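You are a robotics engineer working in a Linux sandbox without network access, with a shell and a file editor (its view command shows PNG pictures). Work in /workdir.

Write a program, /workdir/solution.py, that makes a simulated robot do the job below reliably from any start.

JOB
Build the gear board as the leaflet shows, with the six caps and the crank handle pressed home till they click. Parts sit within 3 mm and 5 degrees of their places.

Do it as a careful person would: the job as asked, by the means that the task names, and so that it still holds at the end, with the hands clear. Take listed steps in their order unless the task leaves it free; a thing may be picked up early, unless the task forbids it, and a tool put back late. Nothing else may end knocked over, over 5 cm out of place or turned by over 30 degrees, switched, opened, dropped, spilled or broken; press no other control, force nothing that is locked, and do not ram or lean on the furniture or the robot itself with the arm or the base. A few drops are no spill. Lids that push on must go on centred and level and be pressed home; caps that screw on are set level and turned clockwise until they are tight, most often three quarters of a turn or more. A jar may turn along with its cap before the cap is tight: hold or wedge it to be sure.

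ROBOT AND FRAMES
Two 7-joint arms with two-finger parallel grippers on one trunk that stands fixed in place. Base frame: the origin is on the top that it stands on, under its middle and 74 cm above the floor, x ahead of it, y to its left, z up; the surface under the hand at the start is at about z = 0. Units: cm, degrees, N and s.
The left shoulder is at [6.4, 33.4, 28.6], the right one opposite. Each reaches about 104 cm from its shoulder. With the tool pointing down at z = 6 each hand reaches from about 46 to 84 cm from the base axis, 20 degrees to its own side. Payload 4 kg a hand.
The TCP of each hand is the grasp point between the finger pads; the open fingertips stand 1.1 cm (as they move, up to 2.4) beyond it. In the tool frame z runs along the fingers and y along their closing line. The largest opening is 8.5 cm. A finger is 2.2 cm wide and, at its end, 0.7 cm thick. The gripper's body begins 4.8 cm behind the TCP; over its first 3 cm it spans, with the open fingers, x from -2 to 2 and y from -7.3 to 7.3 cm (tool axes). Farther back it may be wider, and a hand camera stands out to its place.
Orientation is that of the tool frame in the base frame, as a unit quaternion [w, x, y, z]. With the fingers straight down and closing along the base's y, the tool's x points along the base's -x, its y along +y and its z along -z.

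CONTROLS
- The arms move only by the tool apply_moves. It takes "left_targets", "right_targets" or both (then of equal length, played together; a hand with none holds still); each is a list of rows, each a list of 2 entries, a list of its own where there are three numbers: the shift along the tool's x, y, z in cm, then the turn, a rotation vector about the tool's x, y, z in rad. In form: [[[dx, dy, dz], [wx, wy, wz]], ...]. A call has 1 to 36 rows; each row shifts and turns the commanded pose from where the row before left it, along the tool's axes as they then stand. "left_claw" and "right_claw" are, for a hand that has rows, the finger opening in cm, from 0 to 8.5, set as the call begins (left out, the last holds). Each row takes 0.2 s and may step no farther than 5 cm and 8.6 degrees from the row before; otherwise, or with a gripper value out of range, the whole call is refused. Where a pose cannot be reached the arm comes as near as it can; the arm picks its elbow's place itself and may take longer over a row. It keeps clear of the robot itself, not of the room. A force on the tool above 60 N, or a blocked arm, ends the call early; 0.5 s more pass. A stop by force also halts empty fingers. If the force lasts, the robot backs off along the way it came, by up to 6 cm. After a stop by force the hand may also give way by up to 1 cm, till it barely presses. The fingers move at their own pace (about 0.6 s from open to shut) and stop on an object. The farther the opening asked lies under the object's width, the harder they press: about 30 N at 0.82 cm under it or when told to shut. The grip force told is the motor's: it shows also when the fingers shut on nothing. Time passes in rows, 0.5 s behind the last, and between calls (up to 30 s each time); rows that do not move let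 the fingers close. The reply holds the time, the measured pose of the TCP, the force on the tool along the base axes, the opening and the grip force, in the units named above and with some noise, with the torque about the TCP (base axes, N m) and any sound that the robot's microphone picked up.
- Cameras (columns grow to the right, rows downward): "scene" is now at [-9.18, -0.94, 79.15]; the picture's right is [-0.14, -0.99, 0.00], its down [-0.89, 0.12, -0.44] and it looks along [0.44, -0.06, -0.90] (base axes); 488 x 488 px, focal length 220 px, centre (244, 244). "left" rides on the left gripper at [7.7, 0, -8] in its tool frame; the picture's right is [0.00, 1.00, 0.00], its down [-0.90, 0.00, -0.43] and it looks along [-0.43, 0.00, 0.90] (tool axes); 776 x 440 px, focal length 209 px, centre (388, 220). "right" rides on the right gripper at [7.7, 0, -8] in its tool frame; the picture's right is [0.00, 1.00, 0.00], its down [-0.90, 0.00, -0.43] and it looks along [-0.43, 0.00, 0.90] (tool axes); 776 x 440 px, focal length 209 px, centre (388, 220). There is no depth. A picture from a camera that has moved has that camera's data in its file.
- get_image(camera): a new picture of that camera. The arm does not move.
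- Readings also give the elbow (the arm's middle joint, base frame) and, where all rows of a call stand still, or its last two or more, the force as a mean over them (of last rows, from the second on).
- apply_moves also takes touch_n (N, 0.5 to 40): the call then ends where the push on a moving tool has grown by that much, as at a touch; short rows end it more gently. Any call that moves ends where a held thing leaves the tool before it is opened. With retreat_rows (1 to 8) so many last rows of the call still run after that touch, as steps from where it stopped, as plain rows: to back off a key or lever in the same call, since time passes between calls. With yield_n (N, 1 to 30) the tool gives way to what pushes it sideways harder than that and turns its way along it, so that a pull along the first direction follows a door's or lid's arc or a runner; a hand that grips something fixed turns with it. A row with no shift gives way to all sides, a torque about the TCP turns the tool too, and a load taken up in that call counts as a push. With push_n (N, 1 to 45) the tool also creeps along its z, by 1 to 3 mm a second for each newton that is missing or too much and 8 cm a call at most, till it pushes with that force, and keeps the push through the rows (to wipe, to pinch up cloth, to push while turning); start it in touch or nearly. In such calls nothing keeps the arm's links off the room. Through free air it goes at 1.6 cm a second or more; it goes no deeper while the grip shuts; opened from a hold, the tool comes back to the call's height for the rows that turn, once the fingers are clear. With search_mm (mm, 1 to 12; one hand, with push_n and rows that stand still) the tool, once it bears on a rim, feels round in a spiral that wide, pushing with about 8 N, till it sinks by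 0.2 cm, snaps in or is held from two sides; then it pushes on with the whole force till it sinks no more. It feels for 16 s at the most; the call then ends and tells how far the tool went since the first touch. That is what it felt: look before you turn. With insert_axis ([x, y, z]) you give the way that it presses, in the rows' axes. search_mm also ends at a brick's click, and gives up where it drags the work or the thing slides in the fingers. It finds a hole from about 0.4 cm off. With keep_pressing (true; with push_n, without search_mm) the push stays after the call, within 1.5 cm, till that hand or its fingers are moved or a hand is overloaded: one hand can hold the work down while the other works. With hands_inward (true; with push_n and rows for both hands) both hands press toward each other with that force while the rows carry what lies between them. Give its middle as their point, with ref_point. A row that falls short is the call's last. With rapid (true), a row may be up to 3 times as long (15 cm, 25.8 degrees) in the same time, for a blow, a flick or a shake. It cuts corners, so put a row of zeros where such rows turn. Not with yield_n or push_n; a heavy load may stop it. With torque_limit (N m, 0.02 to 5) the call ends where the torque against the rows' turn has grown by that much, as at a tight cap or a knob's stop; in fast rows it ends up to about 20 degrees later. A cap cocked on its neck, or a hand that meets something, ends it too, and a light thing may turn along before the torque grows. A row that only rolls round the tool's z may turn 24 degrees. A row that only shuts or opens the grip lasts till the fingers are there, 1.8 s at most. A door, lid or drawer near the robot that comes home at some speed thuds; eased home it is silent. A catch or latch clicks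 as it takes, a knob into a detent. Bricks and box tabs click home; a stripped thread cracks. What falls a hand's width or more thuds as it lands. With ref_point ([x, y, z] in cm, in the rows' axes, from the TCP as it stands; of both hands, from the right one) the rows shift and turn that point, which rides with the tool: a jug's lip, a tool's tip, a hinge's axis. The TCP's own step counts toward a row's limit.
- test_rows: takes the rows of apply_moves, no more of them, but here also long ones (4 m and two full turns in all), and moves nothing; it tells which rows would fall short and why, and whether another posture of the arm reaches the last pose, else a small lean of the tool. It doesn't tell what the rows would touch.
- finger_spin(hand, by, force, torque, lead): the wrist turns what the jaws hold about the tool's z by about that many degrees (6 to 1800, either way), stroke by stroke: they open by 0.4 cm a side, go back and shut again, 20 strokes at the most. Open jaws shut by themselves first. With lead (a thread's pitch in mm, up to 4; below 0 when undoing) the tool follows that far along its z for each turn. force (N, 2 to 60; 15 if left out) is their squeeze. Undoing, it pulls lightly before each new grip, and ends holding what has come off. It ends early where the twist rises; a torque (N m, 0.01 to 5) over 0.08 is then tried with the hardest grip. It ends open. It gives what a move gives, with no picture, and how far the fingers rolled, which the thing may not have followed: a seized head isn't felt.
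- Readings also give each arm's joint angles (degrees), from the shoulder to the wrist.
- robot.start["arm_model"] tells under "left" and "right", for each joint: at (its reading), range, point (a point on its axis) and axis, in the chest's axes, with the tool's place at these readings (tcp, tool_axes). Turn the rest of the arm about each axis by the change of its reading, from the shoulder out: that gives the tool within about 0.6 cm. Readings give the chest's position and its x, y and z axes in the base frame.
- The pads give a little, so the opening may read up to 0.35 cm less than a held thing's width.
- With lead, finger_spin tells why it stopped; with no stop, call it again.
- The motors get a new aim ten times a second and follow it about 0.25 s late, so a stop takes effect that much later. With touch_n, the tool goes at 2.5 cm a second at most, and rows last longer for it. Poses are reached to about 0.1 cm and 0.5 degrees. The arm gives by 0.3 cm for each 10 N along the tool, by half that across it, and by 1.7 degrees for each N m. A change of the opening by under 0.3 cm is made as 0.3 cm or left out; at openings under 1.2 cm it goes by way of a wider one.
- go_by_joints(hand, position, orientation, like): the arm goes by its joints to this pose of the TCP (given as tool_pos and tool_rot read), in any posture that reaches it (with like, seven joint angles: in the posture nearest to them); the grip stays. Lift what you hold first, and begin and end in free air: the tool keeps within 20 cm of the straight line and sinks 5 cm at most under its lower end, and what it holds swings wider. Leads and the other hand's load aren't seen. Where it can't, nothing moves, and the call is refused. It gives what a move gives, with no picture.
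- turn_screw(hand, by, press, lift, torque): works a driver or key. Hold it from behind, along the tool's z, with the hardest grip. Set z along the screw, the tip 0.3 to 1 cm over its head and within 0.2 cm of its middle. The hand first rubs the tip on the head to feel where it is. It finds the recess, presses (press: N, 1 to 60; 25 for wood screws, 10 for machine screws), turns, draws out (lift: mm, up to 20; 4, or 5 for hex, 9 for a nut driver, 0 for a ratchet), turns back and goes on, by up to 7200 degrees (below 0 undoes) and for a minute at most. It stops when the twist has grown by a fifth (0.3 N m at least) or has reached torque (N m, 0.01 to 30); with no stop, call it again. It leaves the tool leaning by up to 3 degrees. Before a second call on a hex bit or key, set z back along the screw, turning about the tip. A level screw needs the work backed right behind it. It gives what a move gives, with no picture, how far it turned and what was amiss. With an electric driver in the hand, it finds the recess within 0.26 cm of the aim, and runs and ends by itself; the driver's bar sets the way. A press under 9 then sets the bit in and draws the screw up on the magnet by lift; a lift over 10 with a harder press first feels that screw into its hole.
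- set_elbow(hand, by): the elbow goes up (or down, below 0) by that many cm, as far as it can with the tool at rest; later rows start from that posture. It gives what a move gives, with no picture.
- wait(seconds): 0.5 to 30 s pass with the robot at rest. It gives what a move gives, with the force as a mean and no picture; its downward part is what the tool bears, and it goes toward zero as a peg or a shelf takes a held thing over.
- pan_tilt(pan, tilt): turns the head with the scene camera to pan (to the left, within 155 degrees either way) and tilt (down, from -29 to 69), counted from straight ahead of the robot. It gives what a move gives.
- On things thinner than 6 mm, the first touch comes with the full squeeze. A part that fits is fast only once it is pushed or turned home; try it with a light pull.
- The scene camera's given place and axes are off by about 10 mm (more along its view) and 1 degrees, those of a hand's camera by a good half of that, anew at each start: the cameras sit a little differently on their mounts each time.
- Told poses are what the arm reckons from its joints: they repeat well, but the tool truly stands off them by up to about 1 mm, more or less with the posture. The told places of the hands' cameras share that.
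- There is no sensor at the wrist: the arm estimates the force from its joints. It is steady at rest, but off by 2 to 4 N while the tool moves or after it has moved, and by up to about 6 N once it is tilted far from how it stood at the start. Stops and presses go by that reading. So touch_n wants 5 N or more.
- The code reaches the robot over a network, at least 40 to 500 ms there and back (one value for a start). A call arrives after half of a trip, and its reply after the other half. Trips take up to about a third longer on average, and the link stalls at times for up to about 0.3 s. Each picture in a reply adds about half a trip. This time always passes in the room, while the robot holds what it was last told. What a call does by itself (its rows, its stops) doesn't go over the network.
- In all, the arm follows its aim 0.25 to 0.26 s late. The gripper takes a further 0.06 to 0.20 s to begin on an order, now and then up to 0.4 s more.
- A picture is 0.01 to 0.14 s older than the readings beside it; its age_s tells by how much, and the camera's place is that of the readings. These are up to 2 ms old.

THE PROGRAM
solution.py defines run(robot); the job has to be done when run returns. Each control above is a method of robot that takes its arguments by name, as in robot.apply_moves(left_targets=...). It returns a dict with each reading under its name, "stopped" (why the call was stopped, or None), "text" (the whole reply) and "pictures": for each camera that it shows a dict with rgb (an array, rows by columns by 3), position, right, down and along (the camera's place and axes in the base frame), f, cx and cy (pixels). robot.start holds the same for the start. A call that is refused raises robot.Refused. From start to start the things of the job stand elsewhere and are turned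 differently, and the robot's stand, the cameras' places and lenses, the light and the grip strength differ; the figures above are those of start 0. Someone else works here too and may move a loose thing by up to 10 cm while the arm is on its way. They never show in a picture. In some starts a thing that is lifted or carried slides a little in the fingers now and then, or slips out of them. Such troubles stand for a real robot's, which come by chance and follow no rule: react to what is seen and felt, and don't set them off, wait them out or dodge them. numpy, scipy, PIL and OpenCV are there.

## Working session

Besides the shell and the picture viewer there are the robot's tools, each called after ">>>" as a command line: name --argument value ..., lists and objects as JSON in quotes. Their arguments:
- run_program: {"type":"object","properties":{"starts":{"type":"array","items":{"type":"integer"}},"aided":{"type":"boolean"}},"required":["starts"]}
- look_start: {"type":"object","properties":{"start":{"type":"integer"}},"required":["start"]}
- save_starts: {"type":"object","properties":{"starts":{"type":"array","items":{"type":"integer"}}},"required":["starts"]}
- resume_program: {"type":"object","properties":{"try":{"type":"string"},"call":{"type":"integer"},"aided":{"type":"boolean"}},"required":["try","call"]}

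Start 0 reads:
time_s: 0.0
left_tool_pos: [37.13, -5.69, 25.26]
left_tool_rot: [-0.001, 0.0, 1.0, 0.0]
left_ft_force: [0.0, 0.0, -0.1]
left_ft_torque: [0.0, -0.01, 0.0]
left_width: 8.53
left_gripper_force: 0.1
left_joint angles: [46.1, 28.4, -8.0, 79.4, 3.9, 72.5, 125.7]
left_elbow: [20.2, 18.99, 65.7]
right_tool_pos: [49.19, -56.15, 25.06]
right_tool_rot: [0.0, 0.0, 1.0, 0.0]
right_ft_force: [0.0, 0.0, 0.1]
right_ft_torque: [0.02, 0.01, 0.0]
right_width: 8.53
right_gripper_force: 0.1
right_joint angles: [-8.6, 28.9, 31.8, 82.3, -15.4, 73.2, -138.4]
right_elbow: [26.29, -36.69, 65.31]
chest position: [0.01, -0.01, 28.59]
chest axes: [[1.0, 0.0002, 0.0], [-0.0002, 1.0, 0.0], [0.0, 0.0, 1.0]]
head pan, tilt: [-7.8, 63.8]
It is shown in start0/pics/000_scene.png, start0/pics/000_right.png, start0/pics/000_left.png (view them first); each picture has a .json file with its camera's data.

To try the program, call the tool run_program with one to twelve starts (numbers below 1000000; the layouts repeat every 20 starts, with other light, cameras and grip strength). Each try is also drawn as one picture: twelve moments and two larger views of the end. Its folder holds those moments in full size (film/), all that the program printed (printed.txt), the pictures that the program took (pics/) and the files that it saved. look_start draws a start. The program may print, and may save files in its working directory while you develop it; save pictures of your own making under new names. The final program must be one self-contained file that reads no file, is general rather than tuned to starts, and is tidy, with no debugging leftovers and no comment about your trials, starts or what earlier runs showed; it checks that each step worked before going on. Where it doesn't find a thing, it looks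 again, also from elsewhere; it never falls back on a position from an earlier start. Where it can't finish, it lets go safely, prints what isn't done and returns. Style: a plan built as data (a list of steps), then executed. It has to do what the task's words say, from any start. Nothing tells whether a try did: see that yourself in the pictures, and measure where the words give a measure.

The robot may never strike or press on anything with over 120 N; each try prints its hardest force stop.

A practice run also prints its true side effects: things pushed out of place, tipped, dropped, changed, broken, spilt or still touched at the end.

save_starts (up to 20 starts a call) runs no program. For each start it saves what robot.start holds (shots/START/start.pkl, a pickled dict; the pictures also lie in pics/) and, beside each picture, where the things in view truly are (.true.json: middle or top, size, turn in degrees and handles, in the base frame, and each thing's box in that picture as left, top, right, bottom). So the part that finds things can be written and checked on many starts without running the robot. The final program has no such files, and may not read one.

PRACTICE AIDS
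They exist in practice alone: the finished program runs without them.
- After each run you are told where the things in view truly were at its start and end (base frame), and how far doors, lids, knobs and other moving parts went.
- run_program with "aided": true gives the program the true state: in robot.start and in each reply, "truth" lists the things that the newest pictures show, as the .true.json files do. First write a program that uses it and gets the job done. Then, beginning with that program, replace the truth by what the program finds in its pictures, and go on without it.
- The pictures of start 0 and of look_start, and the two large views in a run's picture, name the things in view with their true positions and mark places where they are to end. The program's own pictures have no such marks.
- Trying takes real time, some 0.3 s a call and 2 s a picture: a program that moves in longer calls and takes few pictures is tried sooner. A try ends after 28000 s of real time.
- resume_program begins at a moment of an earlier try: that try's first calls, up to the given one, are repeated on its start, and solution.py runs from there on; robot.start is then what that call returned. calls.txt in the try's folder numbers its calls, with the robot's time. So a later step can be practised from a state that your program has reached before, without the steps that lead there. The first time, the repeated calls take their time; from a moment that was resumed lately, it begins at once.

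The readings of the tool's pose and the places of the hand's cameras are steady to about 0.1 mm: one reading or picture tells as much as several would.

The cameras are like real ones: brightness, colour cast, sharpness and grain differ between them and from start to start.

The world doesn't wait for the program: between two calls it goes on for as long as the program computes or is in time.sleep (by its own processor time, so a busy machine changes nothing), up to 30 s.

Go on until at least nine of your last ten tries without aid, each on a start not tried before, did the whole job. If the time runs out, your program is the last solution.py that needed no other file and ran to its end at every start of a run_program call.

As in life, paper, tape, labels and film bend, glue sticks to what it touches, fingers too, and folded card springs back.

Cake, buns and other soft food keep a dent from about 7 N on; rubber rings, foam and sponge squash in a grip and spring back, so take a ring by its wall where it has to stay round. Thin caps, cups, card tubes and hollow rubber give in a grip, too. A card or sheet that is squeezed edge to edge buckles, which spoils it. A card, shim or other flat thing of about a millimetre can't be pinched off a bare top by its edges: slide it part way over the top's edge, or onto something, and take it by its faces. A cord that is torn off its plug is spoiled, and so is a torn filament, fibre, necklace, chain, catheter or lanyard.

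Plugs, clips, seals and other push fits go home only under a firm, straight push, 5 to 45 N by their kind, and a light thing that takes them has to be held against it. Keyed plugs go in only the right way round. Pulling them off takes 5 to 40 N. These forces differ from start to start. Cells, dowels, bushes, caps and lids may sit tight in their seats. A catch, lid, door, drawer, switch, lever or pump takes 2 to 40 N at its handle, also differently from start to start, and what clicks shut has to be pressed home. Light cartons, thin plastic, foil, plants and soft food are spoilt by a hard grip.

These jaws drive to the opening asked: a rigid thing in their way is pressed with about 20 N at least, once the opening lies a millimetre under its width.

```bash
cd /workdir; ls -laR . | head -50; cat start0/pics/*.json; nproc; free -g; python3 -c "import cv2, scipy, numpy; print(cv2.__version__, scipy.__version__, numpy.__version__)"; pip list 2>/dev/null
```

```text
.:
total 16
drwxr-xr-x  4 agent agent 4096 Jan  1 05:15 .
drwxr-xr-x 22 root  root  4096 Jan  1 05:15 ..
drwxr-xr-x  2 agent agent 4096 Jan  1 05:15 pics
drwxr-xr-x  3 agent agent 4096 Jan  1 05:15 start0

./pics:
total 8
drwxr-xr-x 2 agent agent 4096 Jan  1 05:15 .
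drwxr-xr-x 4 agent agent 4096 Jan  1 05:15 ..

./start0:
total 12
drwxr-xr-x 3 agent agent 4096 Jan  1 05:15 .
drwxr-xr-x 4 agent agent 4096 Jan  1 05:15 ..
drwxr-xr-x 2 agent agent 4096 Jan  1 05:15 pics

./start0/pics:
total 1368
drwxr-xr-x 2 agent agent   4096 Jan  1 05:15 .
drwxr-xr-x 3 agent agent   4096 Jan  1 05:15 ..
-rw-r--r-- 1 agent agent    194 Jan  1  1970 000_left.json
-rw-r--r-- 1 agent agent 507947 Jan  1  1970 000_left.png
-rw-r--r-- 1 agent agent    192 Jan  1  1970 000_right.json
-rw-r--r-- 1 agent agent 464625 Jan  1  1970 000_right.png
-rw-r--r-- 1 agent agent    194 Jan  1  1970 000_scene.json
-rw-r--r-- 1 agent agent 400655 Jan  1  1970 000_scene.png
{"position": [29.41, -5.72, 33.28], "right": [-0.0018, 1.0, -0.0024], "down": [0.9033, 0.0026, 0.4288], "along": [0.4288, -0.0014, -0.9033], "f": 209.0, "cx": 388.0, "cy": 220.0, "age_s": 0.027}{"position": [41.51, -56.07, 33.19], "right": [-0.0023, 1.0, -0.003], "down": [0.903, 0.0034, 0.4297], "along": [0.4297, -0.0017, -0.903], "f": 209.0, "cx": 388.0, "cy": 220.0, "age_s": 0.045}{"position": [-9.18, -0.94, 79.15], "right": [-0.135, -0.9909, 0.0], "down": [-0.8892, 0.1211, -0.4413], "along": [0.4372, -0.0596, -0.8974], "f": 220.4, "cx": 244.0, "cy": 244.0, "age_s": 0.02}2
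               total        used        free      shared  buff/cache   available
Mem:               3           0           3           0           0           3
Swap:              0           0           0
4.12.0 1.16.1 2.3.5
```

View /workdir/start0/pics/000_scene.png

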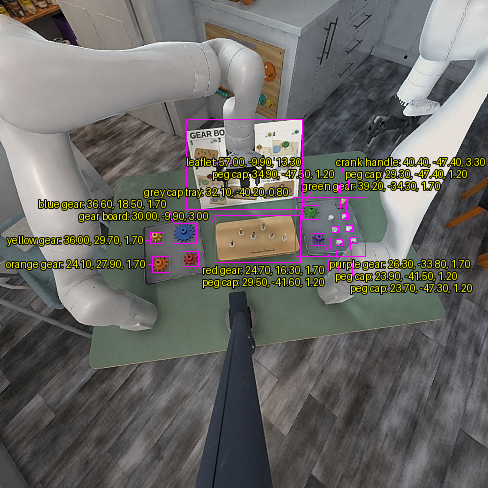

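View /workdir/start0/pics/000_left.png

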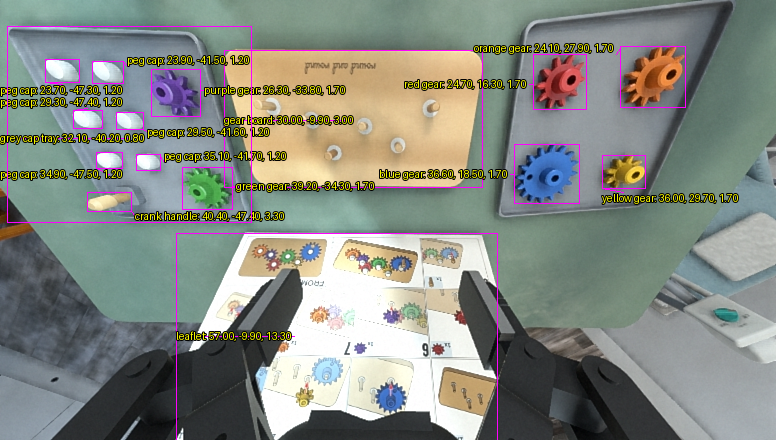

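View /workdir/start0/pics/000_right.png

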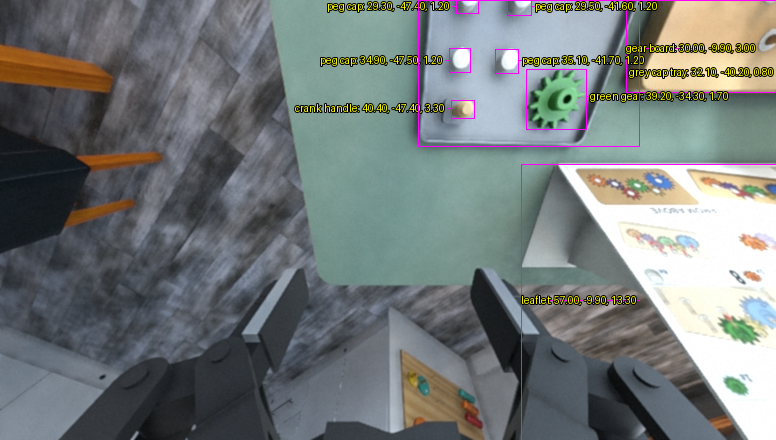

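>>> save_starts --starts '[0,1,2,3,4,5,6,7,8,9,10,11,12,13,14,15,16,17,18,19]'

```text
shots/0: start.pkl, pics/000_scene.true.json, pics/000_right.true.json, pics/000_left.true.json
shots/1: start.pkl, pics/000_scene.true.json, pics/000_right.true.json, pics/000_left.true.json
shots/2: start.pkl, pics/000_scene.true.json, pics/000_right.true.json, pics/000_left.true.json
shots/3: start.pkl, pics/000_scene.true.json, pics/000_right.true.json, pics/000_left.true.json
shots/4: start.pkl, pics/000_scene.true.json, pics/000_right.true.json, pics/000_left.true.json
shots/5: start.pkl, pics/000_scene.true.json, pics/000_right.true.json, pics/000_left.true.json
shots/6: start.pkl, pics/000_scene.true.json, pics/000_right.true.json, pics/000_left.true.json
shots/7: start.pkl, pics/000_scene.true.json, pics/000_right.true.json, pics/000_left.true.json
shots/8: start.pkl, pics/000_scene.true.json, pics/000_right.true.json, pics/000_left.true.json
shots/9: start.pkl, pics/000_scene.true.json, pics/000_right.true.json, pics/000_left.true.json
shots/10: start.pkl, pics/000_scene.true.json, pics/000_right.true.json, pics/000_left.true.json
shots/11: start.pkl, pics/000_scene.true.json, pics/000_right.true.json, pics/000_left.true.json
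shots/12: start.pkl, pics/000_scene.true.json, pics/000_right.true.json, pics/000_left.true.json
shots/13: start.pkl, pics/000_scene.true.json, pics/000_right.true.json, pics/000_left.true.json
shots/14: start.pkl, pics/000_scene.true.json, pics/000_right.true.json, pics/000_left.true.json
shots/15: start.pkl, pics/000_scene.true.json, pics/000_right.true.json, pics/000_left.true.json
shots/16: start.pkl, pics/000_scene.true.json, pics/000_right.true.json, pics/000_left.true.json
shots/17: start.pkl, pics/000_scene.true.json, pics/000_right.true.json, pics/000_left.true.json
shots/18: start.pkl, pics/000_scene.true.json, pics/000_right.true.json, pics/000_left.true.json
shots/19: start.pkl, pics/000_scene.true.json, pics/000_right.true.json, pics/000_left.true.json
```

```bash
cd /workdir; ls -R shots | head -40; cat shots/0/pics/*.true.json | head -150
```

```text
shots:
0
1
10
11
12
13
14
15
16
17
18
19
2
3
4
5
6
7
8
9

shots/0:
pics
start.pkl

shots/0/pics:
000_left.json
000_left.png
000_left.true.json
000_right.json
000_right.png
000_right.true.json
000_scene.json
000_scene.png
000_scene.true.json

shots/1:
pics
start.pkl
{"time_s": 0.0, "things": [{"name": "gear board", "centre": [30.0, -9.9, 3.0], "size": [31.5, 16.5, 5.9], "yaw": -90.0, "tilt": 0, "foot_top_z": [0.0, 5.9], "box": [224, 50, 482, 187]}, {"name": "blue gear", "centre": [36.6, 18.5, 1.7], "size": [8.9, 8.9, 2.6], "yaw": -84.0, "tilt": 0, "foot_top_z": [0.4, 3.0], "box": [514, 144, 579, 203]}, {"name": "yellow gear", "centre": [36.0, 29.7, 1.7], "size": [4.9, 4.9, 2.6], "yaw": -47.0, "tilt": 0, "foot_top_z": [0.4, 3.0], "box": [602, 155, 645, 188]}, {"name": "green gear", "centre": [39.2, -34.3, 1.7], "size": [6.9, 6.9, 2.6], "yaw": -17.0, "tilt": 0, "foot_top_z": [0.4, 3.0], "box": [182, 167, 232, 209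]}, {"name": "red gear", "centre": [24.7, 16.3, 1.7], "size": [5.9, 5.7, 2.6], "yaw": 27.0, "tilt": 0, "foot_top_z": [0.4, 3.0], "box": [533, 54, 586, 109]}, {"name": "purple gear", "centre": [26.3, -33.8, 1.7], "size": [5.3, 5.4, 2.6], "yaw": 57.0, "tilt": 0, "foot_top_z": [0.4, 3.0], "box": [151, 69, 200, 116]}, {"name": "orange gear", "centre": [24.1, 27.9, 1.7], "size": [6.3, 6.4, 2.6], "yaw": 101.0, "tilt": 0, "foot_top_z": [0.4, 3.0], "box": [620, 46, 685, 107]}, {"name": "peg cap", "centre": [23.9, -41.5, 1.2], "size": [2.2, 2.2, 1.6], "yaw": -136.0, "tilt": 0, "foot_top_z": [0.4, 2.0], "box": [92, 61, 123, 83]}, {"name": "peg cap", "centre": [23.7, -47.3, 1.2], "size": [2.2, 2.2, 1.6], "yaw": -136.0, "tilt": 0, "foot_top_z": [0.4, 2.0], "box": [45, 59, 79, 82]}, {"name": "peg cap", "centre": [29.5, -41.6, 1.2], "size": [2.2, 2.2, 1.6], "yaw": -136.0, "tilt": 0, "foot_top_z": [0.4, 2.0], "box": [116, 112, 143, 129]}, {"name": "peg cap", "centre": [29.3, -47.4, 1.2], "size": [2.2, 2.2, 1.6], "yaw": -136.0, "tilt": 0, "foot_top_z": [0.4, 2.0], "box": [73, 110, 102, 128]}, {"name": "peg cap", "centre": [35.1, -41.7, 1.2], "size": [2.2, 2.2, 1.6], "yaw": -136.0, "tilt": 0, "foot_top_z": [0.4, 2.0], "box": [136, 154, 160, 170]}, {"name": "peg cap", "centre": [34.9, -47.5, 1.2], "size": [2.2, 2.2, 1.6], "yaw": -136.0, "tilt": 0, "foot_top_z": [0.4, 2.0], "box": [96, 152, 122, 168]}, {"name": "crank handle", "centre": [40.4, -47.4, 3.3], "size": [1.8, 1.8, 5.3], "yaw": -136.0, "tilt": 0, "foot_top_z": [0.6, 5.9], "box": [87, 192, 131, 211]}, {"name": "leaflet", "centre": [57.0, -9.9, 13.3], "size": [42.0, 19.3, 26.5], "yaw": -90.0, "tilt": 0, "foot_top_z": [0.0, 26.5], "box": [176, 233, 497, 440]}, {"name": "grey cap tray", "centre": [32.1, -40.2, 0.8], "size": [23.0, 25.0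, 1.5], "yaw": -91.0, "tilt": 0, "foot_top_z": [0.0, 1.5], "box": [7, 26, 251, 222]}]}{"time_s": 0.0, "things": [{"name": "gear board", "centre": [30.0, -9.9, 3.0], "size": [31.5, 16.5, 5.9], "yaw": -90.0, "tilt": 0, "foot_top_z": [0.0, 5.9], "box": [626, 0, 776, 92]}, {"name": "blue gear", "centre": [36.6, 18.5, 1.7], "size": [8.9, 8.9, 2.6], "yaw": -84.0, "tilt": 0, "foot_top_z": [0.4, 3.0]}, {"name": "yellow gear", "centre": [36.0, 29.7, 1.7], "size": [4.9, 4.9, 2.6], "yaw": -47.0, "tilt": 0, "foot_top_z": [0.4, 3.0]}, {"name": "green gear", "centre": [39.2, -34.3, 1.7], "size": [6.9, 6.9, 2.6], "yaw": -17.0, "tilt": 0, "foot_top_z": [0.4, 3.0], "box": [526, 69, 586, 129]}, {"name": "red gear", "centre": [24.7, 16.3, 1.7], "size": [5.9, 5.7, 2.6], "yaw": 27.0, "tilt": 0, "foot_top_z": [0.4, 3.0]}, {"name": "purple gear", "centre": [26.3, -33.8, 1.7], "size": [5.3, 5.4, 2.6], "yaw": 57.0, "tilt": 0, "foot_top_z": [0.4, 3.0]}, {"name": "orange gear", "centre": [24.1, 27.9, 1.7], "size": [6.3, 6.4, 2.6], "yaw": 101.0, "tilt": 0, "foot_top_z": [0.4, 3.0]}, {"name": "peg cap", "centre": [23.9, -41.5, 1.2], "size": [2.2, 2.2, 1.6], "yaw": -136.0, "tilt": 0, "foot_top_z": [0.4, 2.0]}, {"name": "peg cap", "centre": [23.7, -47.3, 1.2], "size": [2.2, 2.2, 1.6], "yaw": -136.0, "tilt": 0, "foot_top_z": [0.4, 2.0]}, {"name": "peg cap", "centre": [29.5, -41.6, 1.2], "size": [2.2, 2.2, 1.6], "yaw": -136.0, "tilt": 0, "foot_top_z": [0.4, 2.0], "box": [507, 0, 531, 15]}, {"name": "peg cap", "centre": [29.3, -47.4, 1.2], "size": [2.2, 2.2, 1.6], "yaw": -136.0, "tilt": 0, "foot_top_z": [0.4, 2.0], "box": [456, 0, 478, 13]}, {"name": "peg cap", "centre": [35.1, -41.7, 1.2], "size": [2.2, 2.2, 1.6], "yaw": -136.0, "tilt": 0, "foot_top_z": [0.4, 2.0], "box": [495, 49, 518, 73]}, {"name": "peg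 cap", "centre": [34.9, -47.5, 1.2], "size": [2.2, 2.2, 1.6], "yaw": -136.0, "tilt": 0, "foot_top_z": [0.4, 2.0], "box": [449, 48, 470, 72]}, {"name": "crank handle", "centre": [40.4, -47.4, 3.3], "size": [1.8, 1.8, 5.3], "yaw": -136.0, "tilt": 0, "foot_top_z": [0.6, 5.9], "box": [451, 100, 474, 118]}, {"name": "leaflet", "centre": [57.0, -9.9, 13.3], "size": [42.0, 19.3, 26.5], "yaw": -90.0, "tilt": 0, "foot_top_z": [0.0, 26.5], "box": [521, 164, 776, 440]}, {"name": "grey cap tray", "centre": [32.1, -40.2, 0.8], "size": [23.0, 25.0, 1.5], "yaw": -91.0, "tilt": 0, "foot_top_z": [0.0, 1.5], "box": [418, 0, 639, 146]}]}{"time_s": 0.0, "things": [{"name": "gear board", "centre": [30.0, -9.9, 3.0], "size": [31.5, 16.5, 5.9], "yaw": -90.0, "tilt": 0, "foot_top_z": [0.0, 5.9], "box": [215, 215, 300, 262]}, {"name": "blue gear", "centre": [36.6, 18.5, 1.7], "size": [8.9, 8.9, 2.6], "yaw": -84.0, "tilt": 0, "foot_top_z": [0.4, 3.0], "box": [173, 223, 196, 243]}, {"name": "yellow gear", "centre": [36.0, 29.7, 1.7], "size": [4.9, 4.9, 2.6], "yaw": -47.0, "tilt": 0, "foot_top_z": [0.4, 3.0], "box": [150, 232, 163, 243]}, {"name": "green gear", "centre": [39.2, -34.3, 1.7], "size": [6.9, 6.9, 2.6], "yaw": -17.0, "tilt": 0, "foot_top_z": [0.4, 3.0], "box": [302, 205, 319, 219]}, {"name": "red gear", "centre": [24.7, 16.3, 1.7], "size": [5.9, 5.7, 2.6], "yaw": 27.0, "tilt": 0, "foot_top_z": [0.4, 3.0], "box": [183, 251, 198, 266]}, {"name": "purple gear", "centre": [26.3, -33.8, 1.7], "size": [5.3, 5.4, 2.6], "yaw": 57.0, "tilt": 0, "foot_top_z": [0.4, 3.0], "box": [311, 233, 325, 245]}, {"name": "orange gear", "centre": [24.1, 27.9, 1.7], "size": [6.3, 6.4, 2.6], "yaw": 101.0, "tilt": 0, "foot_top_z": [0.4, 3.0], "box": [152, 256, 169, 272]}, {"name": "peg cap", "centre": [23.9, -41.5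, 1.2], "size": [2.2, 2.2, 1.6], "yaw": -136.0, "tilt": 0, "foot_top_z": [0.4, 2.0], "box": [335, 239, 342, 245]}, {"name": "peg cap", "centre": [23.7, -47.3, 1.2], "size": [2.2, 2.2, 1.6], "yaw": -136.0, "tilt": 0, "foot_top_z": [0.4, 2.0], "box": [350, 237, 357, 243]}, {"name": "peg cap", "centre": [29.5, -41.6, 1.2], "size": [2.2, 2.2, 1.6], "yaw": -136.0, "tilt": 0, "foot_top_z": [0.4, 2.0], "box": [331, 226, 338, 232]}, {"name": "peg cap", "centre": [29.3, -47.4, 1.2], "size": [2.2, 2.2, 1.6], "yaw": -136.0, "tilt": 0, "foot_top_z": [0.4, 2.0], "box": [345, 225, 352, 231]}, {"name": "peg cap", "centre": [35.1, -41.7, 1.2], "size": [2.2, 2.2, 1.6], "yaw": -136.0, "tilt": 0, "foot_top_z": [0.4, 2.0]}, {"name": "peg cap", "centre": [34.9, -47.5, 1.2], "size": [2.2, 2.2, 1.6], "yaw": -136.0, "tilt": 0, "foot_top_z": [0.4, 2.0], "box": [341, 213, 348, 219]}, {"name": "crank handle", "centre": [40.4, -47.4, 3.3], "size": [1.8, 1.8, 5.3], "yaw": -136.0, "tilt": 0, "foot_top_z": [0.6, 5.9], "box": [339, 197, 346, 206]}, {"name": "leaflet", "centre": [57.0, -9.9, 13.3], "size": [42.0, 19.3, 26.5], "yaw": -90.0, "tilt": 0, "foot_top_z": [0.0, 26.5], "box": [186, 119, 302, 209]}, {"name": "grey cap tray", "centre": [32.1, -40.2, 0.8], "size": [23.0, 25.0, 1.5], "yaw": -91.0, "tilt": 0, "foot_top_z": [0.0, 1.5], "box": [295, 197, 365, 256]}]}
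```

```bash
cd /workdir; mkdir -p dev; cat > dev/ov.py <<'E'
import json,pickle,numpy as np
from PIL import Image
for s in range(20):
    st=pickle.load(open(f'shots/{s}/start.pkl','rb'))
    T={}
    for c in ('scene','left','right'):
        for i,t in enumerate(json.load(open(f'shots/{s}/pics/000_{c}.true.json'))['things']):
            T[(t['name'],tuple(t['centre']))]=t
    print('==',s,st['left_tool_pos'],st['left_tool_rot'],st['right_tool_pos'],st['right_tool_rot'],st['chest position'],st['head pan, tilt'])
    for t in T.values():
        if t['name']!='peg cap': print('  ',t['name'],t['centre'],t['size'],t['yaw'])
    print('   caps',[t['centre'][:2] for t in T.values() if t['name']=='peg cap'])
st=pickle.load(open(f'shots/0/start.pkl','rb'))
print({k:(v if k!='pictures' else {c:{kk:(vv if kk!='rgb' else vv.shape) for kk,vv in p.items()} for c,p in v.items()}) for k,v in st.items()})
for c,(w,h,nc) in dict(scene=(488,488,4),left=(776,440,3)).items():
  for part in range(2):
    ss=list(range(part*12,min(20,part*12+12)))
    M=Image.new('RGB',(w*nc,h*((len(ss)+nc-1)//nc)))
    for i,s in enumerate(ss): M.paste(Image.open(f'shots/{s}/pics/000_{c}.png'),((i%nc)*w,(i//nc)*h))
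    M.save(f'dev/m_{c}{part}.png')
E
python3 dev/ov.py
```

```text
== 0 [37.13, -5.69, 25.26] [-0.001, 0.0, 1.0, 0.0] [49.19, -56.15, 25.06] [0.0, 0.0, 1.0, 0.0] [0.01, -0.01, 28.59] [-7.8, 63.8]
   gear board [30.0, -9.9, 3.0] [31.5, 16.5, 5.9] -90.0
   blue gear [36.6, 18.5, 1.7] [8.9, 8.9, 2.6] -84.0
   yellow gear [36.0, 29.7, 1.7] [4.9, 4.9, 2.6] -47.0
   green gear [39.2, -34.3, 1.7] [6.9, 6.9, 2.6] -17.0
   red gear [24.7, 16.3, 1.7] [5.9, 5.7, 2.6] 27.0
   purple gear [26.3, -33.8, 1.7] [5.3, 5.4, 2.6] 57.0
   orange gear [24.1, 27.9, 1.7] [6.3, 6.4, 2.6] 101.0
   crank handle [40.4, -47.4, 3.3] [1.8, 1.8, 5.3] -136.0
   leaflet [57.0, -9.9, 13.3] [42.0, 19.3, 26.5] -90.0
   grey cap tray [32.1, -40.2, 0.8] [23.0, 25.0, 1.5] -91.0
   caps [[23.9, -41.5], [23.7, -47.3], [29.5, -41.6], [29.3, -47.4], [35.1, -41.7], [34.9, -47.5]]
== 1 [37.62, -0.58, 25.23] [0.0, -0.001, 1.0, 0.0] [38.8, -56.5, 24.5] [0.001, 0.0, 1.0, 0.0] [-0.0, -0.0, 28.57] [-27.4, 54.9]
   gear board [26.4, -20.5, 3.0] [31.5, 16.5, 5.9] -90.0
   blue gear [35.0, 5.0, 1.7] [8.9, 8.9, 2.6] -90.0
   yellow gear [35.5, 16.2, 1.7] [4.9, 4.9, 2.6] -53.0
   green gear [36.0, -45.0, 1.7] [6.9, 6.9, 2.6] -16.0
   red gear [23.0, 4.0, 1.7] [5.9, 5.7, 2.6] 21.0
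   purple gear [23.0, -44.8, 1.7] [5.3, 5.4, 2.6] 58.0
   orange gear [23.5, 15.6, 1.7] [6.3, 6.4, 2.6] 95.0
   crank handle [37.5, -58.0, 3.3] [1.8, 1.8, 5.3] -135.0
   grey cap tray [29.0, -51.0, 0.8] [23.0, 25.0, 1.5] -90.0
   grey gear tray [29.0, 10.0, 0.7] [23.0, 25.0, 1.4] -90.0
   caps [[20.8, -52.5], [20.8, -58.3], [26.4, -52.5], [26.4, -58.3], [32.0, -52.5], [32.0, -58.3]]
== 2 [49.82, 21.9, 30.1] [0.001, -0.002, 1.0, 0.0] [49.63, -22.2, 30.8] [0.0, 0.0, 1.0, -0.001] [0.0, -0.01, 28.58] [16.5, 64.1]
   gear board [30.0, 11.3, 3.0] [31.5, 16.5, 5.9] -90.0
   blue gear [36.9, 37.2, 1.7] [8.9, 8.9, 2.6] -86.0
   yellow gear [36.7, 48.4, 1.7] [4.9, 4.9, 2.6] -49.0
   green gear [39.5, -13.2, 1.7] [6.9, 6.9, 2.6] -16.0
   red gear [25.0, 35.4, 1.7] [5.9, 5.7, 2.6] 25.0
   purple gear [26.6, -13.0, 1.7] [5.3, 5.4, 2.6] 58.0
   orange gear [24.8, 47.0, 1.7] [6.3, 6.4, 2.6] 99.0
   crank handle [41.0, -26.2, 3.3] [1.8, 1.8, 5.3] -135.0
   leaflet [57.0, 11.3, 13.3] [42.0, 19.3, 26.5] -90.0
   grey cap tray [32.5, -19.2, 0.8] [23.0, 25.0, 1.5] -90.0
   caps [[24.3, -20.7], [24.3, -26.5], [29.9, -20.7], [29.9, -26.5], [35.5, -20.7], [35.5, -26.5]]
== 3 [37.6, -1.4, 34.02] [0.0, -0.001, 1.0, 0.0] [38.79, -47.96, 33.65] [0.0, -0.001, 1.0, 0.0] [0.01, 0.0, 28.57] [-19.9, 68.6]
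   gear board [22.9, -17.0, 3.0] [31.5, 16.5, 5.9] -90.0
   blue gear [31.1, 10.1, 1.7] [8.9, 8.9, 2.6] -88.0
   yellow gear [31.2, 21.3, 1.7] [4.9, 4.9, 2.6] -51.0
   green gear [32.5, -41.5, 1.7] [6.9, 6.9, 2.6] -16.0
   red gear [19.1, 8.6, 1.7] [5.9, 5.7, 2.6] 23.0
   purple gear [19.5, -41.3, 1.7] [5.3, 5.4, 2.6] 58.0
   orange gear [19.2, 20.2, 1.7] [6.3, 6.4, 2.6] 97.0
   crank handle [34.0, -54.5, 3.3] [1.8, 1.8, 5.3] -135.0
   leaflet [50.0, -17.0, 13.3] [42.0, 19.3, 26.5] -90.0
   grey cap tray [25.5, -47.5, 0.8] [23.0, 25.0, 1.5] -90.0
   caps [[17.3, -49.0], [17.3, -54.8], [22.9, -49.0], [22.9, -54.8], [28.5, -49.0], [28.5, -54.8]]
== 4 [37.25, -5.21, 34.7] [0.0, 0.0, 1.0, 0.0] [44.32, -58.74, 34.04] [0.0, 0.0, 1.0, 0.0] [0.0, 0.01, 28.56] [-11.4, 59.1]
   gear board [30.0, -17.0, 3.0] [31.5, 16.5, 5.9] -90.0
   blue gear [38.3, 11.3, 1.7] [8.9, 8.9, 2.6] -82.0
   yellow gear [37.3, 22.5, 1.7] [4.9, 4.9, 2.6] -45.0
   green gear [39.5, -41.5, 1.7] [6.9, 6.9, 2.6] -16.0
   red gear [26.6, 8.7, 1.7] [5.9, 5.7, 2.6] 29.0
   purple gear [26.6, -41.3, 1.7] [5.3, 5.4, 2.6] 58.0
   orange gear [25.5, 20.2, 1.7] [6.3, 6.4, 2.6] 103.0
   crank handle [41.0, -54.5, 3.3] [1.8, 1.8, 5.3] -135.0
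   leaflet [57.0, -17.0, 13.3] [42.0, 19.3, 26.5] -90.0
   grey cap tray [32.5, -47.5, 0.8] [23.0, 25.0, 1.5] -90.0
   caps [[24.3, -49.0], [24.3, -54.8], [29.9, -49.0], [29.9, -54.8], [35.5, -49.0], [35.5, -54.8]]
== 5 [53.64, -8.5, 29.48] [0.0, 0.001, 1.0, 0.0] [43.51, -52.32, 30.05] [0.0, 0.0, 1.0, 0.0] [-0.02, 0.0, 28.58] [-11.7, 61.7]
   gear board [26.4, -13.4, 3.0] [31.5, 16.5, 5.9] -90.0
   blue gear [35.3, 14.5, 1.7] [8.9, 8.9, 2.6] -84.0
   yellow gear [34.7, 25.7, 1.7] [4.9, 4.9, 2.6] -47.0
   green gear [36.0, -38.0, 1.7] [6.9, 6.9, 2.6] -16.0
   red gear [23.5, 12.2, 1.7] [5.9, 5.7, 2.6] 27.0
   purple gear [23.0, -37.7, 1.7] [5.3, 5.4, 2.6] 58.0
   orange gear [22.8, 23.8, 1.7] [6.3, 6.4, 2.6] 101.0
   crank handle [37.5, -51.0, 3.3] [1.8, 1.8, 5.3] -135.0
   leaflet [53.8, -13.4, 13.3] [42.0, 19.3, 26.5] -91.0
   grey cap tray [29.0, -44.0, 0.8] [23.0, 25.0, 1.5] -90.0
   caps [[20.8, -45.5], [20.8, -51.3], [26.4, -45.5], [26.4, -51.3], [32.0, -45.5], [32.0, -51.3]]
== 6 [45.15, -8.51, 28.38] [0.0, 0.0, 1.0, 0.0] [40.24, -56.68, 28.93] [0.0, 0.0, 1.0, 0.0] [0.01, -0.0, 28.58] [-9.3, 63.6]
   gear board [30.0, -9.9, 3.0] [31.5, 16.5, 5.9] -90.0
   blue gear [36.7, 15.2, 1.7] [8.9, 8.9, 2.6] -85.0
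   yellow gear [36.3, 26.4, 1.7] [4.9, 4.9, 2.6] -48.0
   green gear [39.5, -34.4, 1.7] [6.9, 6.9, 2.6] -16.0
   red gear [24.8, 13.2, 1.7] [5.9, 5.7, 2.6] 26.0
   purple gear [26.6, -34.2, 1.7] [5.3, 5.4, 2.6] 58.0
   orange gear [24.4, 24.8, 1.7] [6.3, 6.4, 2.6] 100.0
   crank handle [41.0, -47.4, 3.3] [1.8, 1.8, 5.3] -135.0
   leaflet [57.0, -9.9, 13.3] [42.0, 19.3, 26.5] -90.0
   grey cap tray [32.5, -40.4, 0.8] [23.0, 25.0, 1.5] -90.0
   caps [[24.3, -41.9], [24.3, -47.7], [29.9, -41.9], [29.9, -47.7], [35.5, -41.9], [35.5, -47.7]]
== 7 [54.09, -4.93, 28.25] [0.0, 0.0, 1.0, 0.0] [43.53, -61.43, 29.42] [0.0, 0.0, 1.0, -0.001] [0.0, 0.0, 28.58] [-8.9, 63.5]
   gear board [30.0, -9.9, 3.0] [31.5, 16.5, 5.9] -90.0
   blue gear [38.7, 16.8, 1.7] [8.9, 8.9, 2.6] -90.0
   yellow gear [39.2, 28.0, 1.7] [4.9, 4.9, 2.6] -53.0
   green gear [39.5, -34.4, 1.7] [6.9, 6.9, 2.6] -16.0
   red gear [26.6, 15.9, 1.7] [5.9, 5.7, 2.6] 21.0
   purple gear [26.6, -34.2, 1.7] [5.3, 5.4, 2.6] 58.0
   orange gear [27.2, 27.4, 1.7] [6.3, 6.4, 2.6] 95.0
   crank handle [41.0, -47.4, 3.3] [1.8, 1.8, 5.3] -135.0
   leaflet [57.0, -9.9, 13.3] [42.0, 19.3, 26.5] -90.0
   grey cap tray [32.5, -40.4, 0.8] [23.0, 25.0, 1.5] -90.0
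   caps [[24.3, -41.9], [24.3, -47.7], [29.9, -41.9], [29.9, -47.7], [35.5, -41.9], [35.5, -47.7]]
== 8 [37.09, -5.94, 25.61] [0.0, 0.001, 1.0, 0.0] [41.55, -46.93, 35.06] [0.0, 0.0, 1.0, 0.0] [0.02, 0.02, 28.6] [-13.6, 68.2]
   gear board [30.0, -17.0, 3.0] [31.5, 16.5, 5.9] -90.0
   blue gear [37.9, 9.7, 1.7] [8.9, 8.9, 2.6] -89.0
   yellow gear [38.2, 20.9, 1.7] [4.9, 4.9, 2.6] -52.0
   green gear [39.5, -41.5, 1.7] [6.9, 6.9, 2.6] -16.0
   red gear [25.9, 8.5, 1.7] [5.9, 5.7, 2.6] 22.0
   purple gear [26.6, -41.3, 1.7] [5.3, 5.4, 2.6] 58.0
   orange gear [26.2, 20.1, 1.7] [6.3, 6.4, 2.6] 96.0
   crank handle [41.0, -54.5, 3.3] [1.8, 1.8, 5.3] -135.0
   leaflet [57.0, -17.0, 13.3] [42.0, 19.3, 26.5] -90.0
   grey gear tray [31.8, 14.6, 0.7] [23.0, 25.0, 1.4] -89.0
   caps [[24.3, -49.0], [24.3, -54.8], [29.9, -49.0], [29.9, -54.8], [35.5, -49.0], [35.5, -54.8]]
== 9 [46.94, 27.41, 28.47] [0.0, 0.0, 1.0, 0.0] [49.34, -22.6, 25.13] [-0.001, -0.001, 1.0, 0.0] [0.0, -0.01, 28.58] [14.3, 67.0]
   gear board [30.0, 11.3, 3.0] [31.5, 16.5, 5.9] -90.0
   blue gear [38.5, 36.9, 1.7] [8.9, 8.9, 2.6] -90.0
   yellow gear [39.0, 48.1, 1.7] [4.9, 4.9, 2.6] -53.0
   green gear [39.5, -13.2, 1.7] [6.9, 6.9, 2.6] -16.0
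   red gear [26.5, 35.9, 1.7] [5.9, 5.7, 2.6] 21.0
   purple gear [26.6, -13.0, 1.7] [5.3, 5.4, 2.6] 58.0
   orange gear [27.0, 47.4, 1.7] [6.3, 6.4, 2.6] 95.0
   crank handle [41.0, -26.2, 3.3] [1.8, 1.8, 5.3] -135.0
   leaflet [57.4, 11.2, 13.3] [42.0, 19.3, 26.5] -89.0
   grey cap tray [32.5, -19.2, 0.8] [23.0, 25.0, 1.5] -90.0
   caps [[24.3, -20.7], [24.3, -26.5], [29.9, -20.7], [29.9, -26.5], [35.5, -20.7], [35.5, -26.5]]
== 10 [37.36, -4.72, 24.61] [0.0, 0.0, 1.0, 0.0] [17.13, -66.2, 34.48] [0.0, 0.0, 1.0, 0.0] [-0.0, -0.0, 28.59] [-24.9, 58.5]
   gear board [26.4, -20.5, 3.0] [31.5, 16.5, 5.9] -90.0
   blue gear [33.1, 5.8, 1.7] [8.9, 8.9, 2.6] -84.0
   yellow gear [32.5, 17.0, 1.7] [4.9, 4.9, 2.6] -47.0
   green gear [36.0, -45.1, 1.7] [6.9, 6.9, 2.6] -16.0
   red gear [21.2, 3.7, 1.7] [5.9, 5.7, 2.6] 27.0
   purple gear [23.0, -44.8, 1.7] [5.3, 5.4, 2.6] 58.0
   orange gear [20.6, 15.2, 1.7] [6.3, 6.4, 2.6] 101.0
   crank handle [37.5, -58.1, 3.3] [1.8, 1.8, 5.3] -135.0
   leaflet [53.1, -19.5, 13.3] [42.0, 19.3, 26.5] -92.0
   grey gear tray [26.6, 10.2, 0.7] [23.0, 25.0, 1.4] -84.0
   caps [[20.8, -52.6], [20.8, -58.4], [26.4, -52.6], [26.4, -58.4], [32.0, -52.6], [32.0, -58.4]]
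== 11 [48.45, 24.67, 26.67] [0.001, 0.0, 1.0, -0.001] [41.91, -18.9, 35.32] [0.001, 0.0, 1.0, 0.001] [-0.01, 0.01, 28.56] [9.1, 68.8]
   gear board [30.0, 11.3, 3.0] [31.5, 16.5, 5.9] -90.0
   blue gear [38.1, 37.5, 1.7] [8.9, 8.9, 2.6] -88.0
   yellow gear [38.1, 48.7, 1.7] [4.9, 4.9, 2.6] -51.0
   green gear [39.5, -13.2, 1.7] [6.9, 6.9, 2.6] -16.0
   red gear [26.1, 36.0, 1.7] [5.9, 5.7, 2.6] 23.0
   purple gear [26.6, -13.0, 1.7] [5.3, 5.4, 2.6] 58.0
   orange gear [26.2, 47.6, 1.7] [6.3, 6.4, 2.6] 97.0
   crank handle [41.0, -26.2, 3.3] [1.8, 1.8, 5.3] -135.0
   leaflet [57.0, 11.3, 13.3] [42.0, 19.3, 26.5] -90.0
   grey gear tray [31.9, 42.2, 0.7] [23.0, 25.0, 1.4] -88.0
   caps [[24.3, -20.7], [24.3, -26.5], [29.9, -20.7], [29.9, -26.5], [35.5, -20.7], [35.5, -26.5]]
== 12 [42.21, 18.18, 34.23] [-0.001, 0.0, 1.0, 0.0] [43.81, -13.99, 27.72] [0.0, 0.0, 1.0, 0.0] [-0.0, 0.01, 28.58] [10.3, 68.0]
   gear board [30.0, 11.3, 3.0] [31.5, 16.5, 5.9] -90.0
   blue gear [37.8, 39.1, 1.7] [8.9, 8.9, 2.6] -80.0
   yellow gear [36.3, 50.2, 1.7] [4.9, 4.9, 2.6] -43.0
   green gear [39.5, -13.2, 1.7] [6.9, 6.9, 2.6] -16.0
   red gear [26.1, 36.0, 1.7] [5.9, 5.7, 2.6] 31.0
   purple gear [26.6, -13.0, 1.7] [5.3, 5.4, 2.6] 58.0
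   orange gear [24.6, 47.4, 1.7] [6.3, 6.4, 2.6] 105.0
   crank handle [41.0, -26.2, 3.3] [1.8, 1.8, 5.3] -135.0
   grey cap tray [32.5, -19.2, 0.8] [23.0, 25.0, 1.5] -90.0
   leaflet [57.0, 11.3, 13.3] [42.0, 19.3, 26.5] -90.0
   caps [[24.3, -20.7], [24.3, -26.5], [29.9, -20.7], [29.9, -26.5], [35.5, -20.7], [35.5, -26.5]]
== 13 [37.55, -2.15, 25.72] [0.0, -0.001, 1.0, 0.0] [41.95, -62.46, 25.61] [0.0, 0.0, 1.0, 0.0] [-0.01, 0.02, 28.58] [-18.1, 60.7]
   gear board [26.4, -20.5, 3.0] [31.5, 16.5, 5.9] -90.0
   blue gear [34.8, 5.1, 1.7] [8.9, 8.9, 2.6] -88.0
   yellow gear [34.9, 16.4, 1.7] [4.9, 4.9, 2.6] -51.0
   green gear [36.0, -45.0, 1.7] [6.9, 6.9, 2.6] -16.0
   red gear [22.8, 3.7, 1.7] [5.9, 5.7, 2.6] 23.0
   purple gear [23.0, -44.8, 1.7] [5.3, 5.4, 2.6] 58.0
   orange gear [22.9, 15.3, 1.7] [6.3, 6.4, 2.6] 97.0
   crank handle [37.5, -58.0, 3.3] [1.8, 1.8, 5.3] -135.0
   grey gear tray [28.6, 9.9, 0.7] [23.0, 25.0, 1.4] -88.0
   leaflet [53.5, -20.5, 13.3] [42.0, 19.3, 26.5] -90.0
   grey cap tray [29.0, -51.0, 0.8] [23.0, 25.0, 1.5] -90.0
   caps [[26.4, -52.5], [26.4, -58.3], [32.0, -52.5], [32.0, -58.3]]
== 14 [45.24, -8.07, 28.76] [0.0, 0.0, 1.0, 0.0] [43.66, -45.07, 27.89] [0.001, 0.001, 1.0, 0.0] [0.01, 0.0, 28.58] [-8.0, 63.5]
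   gear board [30.0, -9.9, 3.0] [31.5, 16.5, 5.9] -90.0
   blue gear [36.8, 17.6, 1.7] [8.9, 8.9, 2.6] -84.0
   yellow gear [36.2, 28.8, 1.7] [4.9, 4.9, 2.6] -47.0
   green gear [39.5, -34.4, 1.7] [6.9, 6.9, 2.6] -16.0
   red gear [25.0, 15.4, 1.7] [5.9, 5.7, 2.6] 27.0
   purple gear [26.6, -34.2, 1.7] [5.3, 5.4, 2.6] 58.0
   orange gear [24.3, 27.0, 1.7] [6.3, 6.4, 2.6] 101.0
   crank handle [41.0, -47.4, 3.3] [1.8, 1.8, 5.3] -135.0
   leaflet [57.4, -8.0, 13.3] [42.0, 19.3, 26.5] -90.0
   grey cap tray [32.5, -40.4, 0.8] [23.0, 25.0, 1.5] -90.0
   caps [[24.3, -41.9], [24.3, -47.7], [29.9, -41.9], [29.9, -47.7], [35.5, -41.9], [35.5, -47.7]]
== 15 [45.31, -7.45, 35.45] [0.0, 0.0, 1.0, -0.001] [39.39, -42.59, 33.85] [0.0, 0.0, 1.0, 0.0] [0.0, 0.0, 28.56] [-7.4, 66.0]
   gear board [30.0, -9.9, 3.0] [31.5, 16.5, 5.9] -90.0
   blue gear [39.0, 19.4, 1.7] [8.9, 8.9, 2.6] -78.0
   yellow gear [37.2, 30.5, 1.7] [4.9, 4.9, 2.6] -41.0
   green gear [39.5, -34.4, 1.7] [6.9, 6.9, 2.6] -16.0
   red gear [27.5, 15.9, 1.7] [5.9, 5.7, 2.6] 33.0
   purple gear [26.6, -34.2, 1.7] [5.3, 5.4, 2.6] 58.0
   orange gear [25.6, 27.3, 1.7] [6.3, 6.4, 2.6] 107.0
   crank handle [41.0, -47.4, 3.3] [1.8, 1.8, 5.3] -135.0
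   leaflet [57.0, -9.7, 13.3] [42.0, 19.3, 26.5] -87.0
   grey cap tray [32.5, -40.4, 0.8] [23.0, 25.0, 1.5] -90.0
   caps [[24.3, -41.9], [24.3, -47.7], [29.9, -41.9], [29.9, -47.7], [35.5, -41.9], [35.5, -47.7]]
== 16 [47.05, 27.28, 32.92] [0.001, -0.001, 1.0, 0.0] [44.41, -11.9, 33.19] [0.0, -0.001, 1.0, 0.0] [-0.01, 0.01, 28.58] [10.2, 62.8]
   gear board [30.0, 11.3, 3.0] [31.5, 16.5, 5.9] -90.0
   blue gear [38.3, 37.8, 1.7] [8.9, 8.9, 2.6] -85.0
   yellow gear [37.8, 49.0, 1.7] [4.9, 4.9, 2.6] -48.0
   green gear [39.5, -13.2, 1.7] [6.9, 6.9, 2.6] -16.0
   red gear [26.4, 35.7, 1.7] [5.9, 5.7, 2.6] 26.0
   purple gear [26.6, -13.0, 1.7] [5.3, 5.4, 2.6] 58.0
   orange gear [25.9, 47.3, 1.7] [6.3, 6.4, 2.6] 100.0
   crank handle [41.0, -26.2, 3.3] [1.8, 1.8, 5.3] -135.0
   leaflet [57.0, 11.3, 13.3] [42.0, 19.3, 26.5] -90.0
   grey cap tray [32.5, -19.2, 0.8] [23.0, 25.0, 1.5] -90.0
   caps [[24.3, -20.7], [24.3, -26.5], [29.9, -20.7], [29.9, -26.5], [35.5, -20.7], [35.5, -26.5]]
== 17 [45.25, -8.32, 32.66] [0.0, -0.001, 1.0, 0.001] [43.31, -63.14, 26.82] [0.0, 0.0, 1.0, 0.0] [0.01, 0.0, 28.57] [-2.3, 65.6]
   gear board [30.0, -9.9, 3.0] [31.5, 16.5, 5.9] -90.0
   blue gear [39.8, 17.7, 1.7] [8.9, 8.9, 2.6] -87.0
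   yellow gear [39.6, 28.9, 1.7] [4.9, 4.9, 2.6] -50.0
   green gear [39.5, -34.4, 1.7] [6.9, 6.9, 2.6] -16.0
   red gear [27.9, 16.0, 1.7] [5.9, 5.7, 2.6] 24.0
   purple gear [26.6, -34.2, 1.7] [5.3, 5.4, 2.6] 58.0
   orange gear [27.7, 27.5, 1.7] [6.3, 6.4, 2.6] 98.0
   crank handle [41.0, -47.4, 3.3] [1.8, 1.8, 5.3] -135.0
   leaflet [57.0, -9.9, 13.3] [42.0, 19.3, 26.5] -90.0
   grey cap tray [32.5, -40.4, 0.8] [23.0, 25.0, 1.5] -90.0
   caps [[24.3, -41.9], [24.3, -47.7], [29.9, -41.9], [29.9, -47.7], [35.5, -41.9], [35.5, -47.7]]
== 18 [48.32, 24.96, 27.64] [0.001, -0.001, 1.0, 0.0] [50.56, -19.89, 26.63] [0.0, 0.0, 1.0, 0.0] [-0.01, 0.0, 28.57] [17.1, 67.8]
   gear board [30.0, 11.3, 3.0] [31.5, 16.5, 5.9] -90.0
   blue gear [38.5, 36.9, 1.7] [8.9, 8.9, 2.6] -90.0
   yellow gear [39.0, 48.1, 1.7] [4.9, 4.9, 2.6] -53.0
   green gear [39.5, -13.2, 1.7] [6.9, 6.9, 2.6] -16.0
   red gear [26.5, 35.9, 1.7] [5.9, 5.7, 2.6] 21.0
   purple gear [26.6, -13.0, 1.7] [5.3, 5.4, 2.6] 58.0
   orange gear [27.0, 47.4, 1.7] [6.3, 6.4, 2.6] 95.0
   crank handle [41.0, -26.2, 3.3] [1.8, 1.8, 5.3] -135.0
   leaflet [57.0, 11.3, 13.3] [42.0, 19.3, 26.5] -90.0
   grey cap tray [32.5, -19.2, 0.8] [23.0, 25.0, 1.5] -90.0
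   grey gear tray [32.5, 41.9, 0.7] [23.0, 25.0, 1.4] -90.0
   caps [[29.9, -20.7], [29.9, -26.5], [35.5, -20.7], [35.5, -26.5]]
== 19 [46.59, 27.91, 33.6] [0.0, 0.0, 1.0, 0.0] [43.18, -15.77, 35.33] [0.0, 0.0, 1.0, 0.0] [0.01, -0.01, 28.58] [13.5, 62.2]
   gear board [30.0, 11.3, 3.0] [31.5, 16.5, 5.9] -90.0
   blue gear [38.5, 36.9, 1.7] [8.9, 8.9, 2.6] -90.0
   yellow gear [39.0, 48.1, 1.7] [4.9, 4.9, 2.6] -53.0
   green gear [39.5, -13.2, 1.7] [6.9, 6.9, 2.6] -16.0
   red gear [26.5, 35.9, 1.7] [5.9, 5.7, 2.6] 21.0
   purple gear [26.6, -13.0, 1.7] [5.3, 5.4, 2.6] 58.0
   orange gear [27.0, 47.4, 1.7] [6.3, 6.4, 2.6] 95.0
   crank handle [41.0, -26.2, 3.3] [1.8, 1.8, 5.3] -135.0
   leaflet [57.0, 11.3, 13.3] [42.0, 19.3, 26.5] -90.0
   grey cap tray [32.5, -19.2, 0.8] [23.0, 25.0, 1.5] -90.0
   caps [[24.3, -20.7], [24.3, -26.5], [29.9, -20.7], [29.9, -26.5], [35.5, -20.7], [35.5, -26.5]]
{'stopped': None, 'text': 'time_s: 0.0\nleft_tool_pos: [37.13, -5.69, 25.26]\nleft_tool_rot: [-0.001, 0.0, 1.0, 0.0]\nleft_ft_force: [0.0, 0.0, -0.1]\nleft_ft_torque: [0.0, -0.01, 0.0]\nleft_width: 8.53\nleft_gripper_force: 0.1\nleft_joint angles: [46.1, 28.4, -8.0, 79.4, 3.9, 72.5, 125.7]\nleft_elbow: [20.2, 18.99, 65.7]\nright_tool_pos: [49.19, -56.15, 25.06]\nright_tool_rot: [0.0, 0.0, 1.0, 0.0]\nright_ft_force: [0.0, 0.0, 0.1]\nright_ft_torque: [0.02, 0.01, 0.0]\nright_width: 8.53\nright_gripper_force: 0.1\nright_joint angles: [-8.6, 28.9, 31.8, 82.3, -15.4, 73.2, -138.4]\nright_elbow: [26.29, -36.69, 65.31]\nchest position: [0.01, -0.01, 28.59]\nchest axes: [[1.0, 0.0002, 0.0], [-0.0002, 1.0, 0.0], [0.0, 0.0, 1.0]]\nhead pan, tilt: [-7.8, 63.8]', 'time_s': 0.0, 'left_tool_pos': [37.13, -5.69, 25.26], 'left_tool_rot': [-0.001, 0.0, 1.0, 0.0], 'left_ft_force': [0.0, 0.0, -0.1], 'left_ft_torque':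 [0.0, -0.01, 0.0], 'left_width': 8.53, 'left_gripper_force': 0.1, 'left_joint angles': [46.1, 28.4, -8.0, 79.4, 3.9, 72.5, 125.7], 'left_elbow': [20.2, 18.99, 65.7], 'right_tool_pos': [49.19, -56.15, 25.06], 'right_tool_rot': [0.0, 0.0, 1.0, 0.0], 'right_ft_force': [0.0, 0.0, 0.1], 'right_ft_torque': [0.02, 0.01, 0.0], 'right_width': 8.53, 'right_gripper_force': 0.1, 'right_joint angles': [-8.6, 28.9, 31.8, 82.3, -15.4, 73.2, -138.4], 'right_elbow': [26.29, -36.69, 65.31], 'chest position': [0.01, -0.01, 28.59], 'chest axes': [[1.0, 0.0002, 0.0], [-0.0002, 1.0, 0.0], [0.0, 0.0, 1.0]], 'head pan, tilt': [-7.8, 63.8], 'pictures': {'scene': {'position': array([-9.18, -0.94, 79.15]), 'right': array([-0.135 , -0.9909,  0.    ]), 'down': array([-0.8892,  0.1211, -0.4413]), 'along': array([ 0.4372, -0.0596, -0.8974]), 'f': 220.4, 'cx': 244.0, 'cy': 244.0, 'age_s': 0.02, 'rgb': (488, 488, 3)}, 'right': {'position': array([ 41.51, -56.07,  33.19]), 'right': array([-0.0023,  1.    , -0.003 ]), 'down': array([0.903 , 0.0034, 0.4297]), 'along': array([ 0.4297, -0.0017, -0.903 ]), 'f': 209.0, 'cx': 388.0, 'cy': 220.0, 'age_s': 0.045, 'rgb': (440, 776, 3)}, 'left': {'position': array([29.41, -5.72, 33.28]), 'right': array([-0.0018,  1.    , -0.0024]), 'down': array([0.9033, 0.0026, 0.4288]), 'along': array([ 0.4288, -0.0014, -0.9033]), 'f': 209.0, 'cx': 388.0, 'cy': 220.0, 'age_s': 0.027, 'rgb': (440, 776, 3)}}, 'arm_model': {'left': {'at': [46.08, 28.36, -7.97, 79.41, 3.92, 72.54, 125.73], 'range': [[-175.0, 175.0], [-126.0, 126.0], [-175.0, 175.0], [2.0, 145.0], [-175.0, 175.0], [-117.0, 117.0], [-175.0, 175.0]], 'point': [[6.0, 33.0, -12.83], [6.39, 33.37, 0.0], [13.78, 26.62, 18.52], [20.2, 19.03, 37.07], [31.29, 2.51, 30.84], [37.17, -5.7, 27.66], [37.14, -5.71, 10.91]], 'axis':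 [[0.0, 0.0, -1.0], [0.7203, 0.6936, 0.0], [0.3295, -0.3422, 0.88], [0.798, 0.599, -0.0659], [0.5565, -0.7745, -0.3008], [0.8119, 0.5837, -0.0007], [-0.0011, 0.0003, -1.0]], 'slides': [False, False, False, False, False, False, False], 'tcp': [37.13, -5.7, -3.29], 'tool_axes': [[-1.0, 0.0004, 0.0011], [0.0004, 1.0, 0.0003], [-0.0011, 0.0003, -1.0]]}, 'right': {'at': [-8.56, 28.86, 31.77, 82.32, -15.37, 73.15, -138.38], 'range': [[-175.0, 175.0], [-126.0, 126.0], [-175.0, 175.0], [2.0, 145.0], [-175.0, 175.0], [-117.0, 117.0], [-175.0, 175.0]], 'point': [[6.0, -33.0, -12.83], [5.92, -33.53, 0.0], [15.87, -35.67, 18.43], [26.28, -36.69, 36.69], [41.57, -49.45, 30.49], [49.16, -56.16, 27.42], [49.17, -56.16, 10.68]], 'axis': [[0.0, 0.0, 1.0], [0.1489, 0.9889, 0.0], [-0.4773, 0.0719, -0.8758], [0.5826, 0.772, -0.2541], [-0.7157, 0.6354, 0.2897], [0.6638, 0.7479, -0.0004], [0.0002, 0.0004, 1.0]], 'slides': [False, False, False, False, False, False, False], 'tcp': [49.17, -56.16, -3.53], 'tool_axes': [[-1.0, -0.0004, 0.0002], [-0.0004, 1.0, -0.0004], [-0.0002, -0.0004, -1.0]]}}}
```

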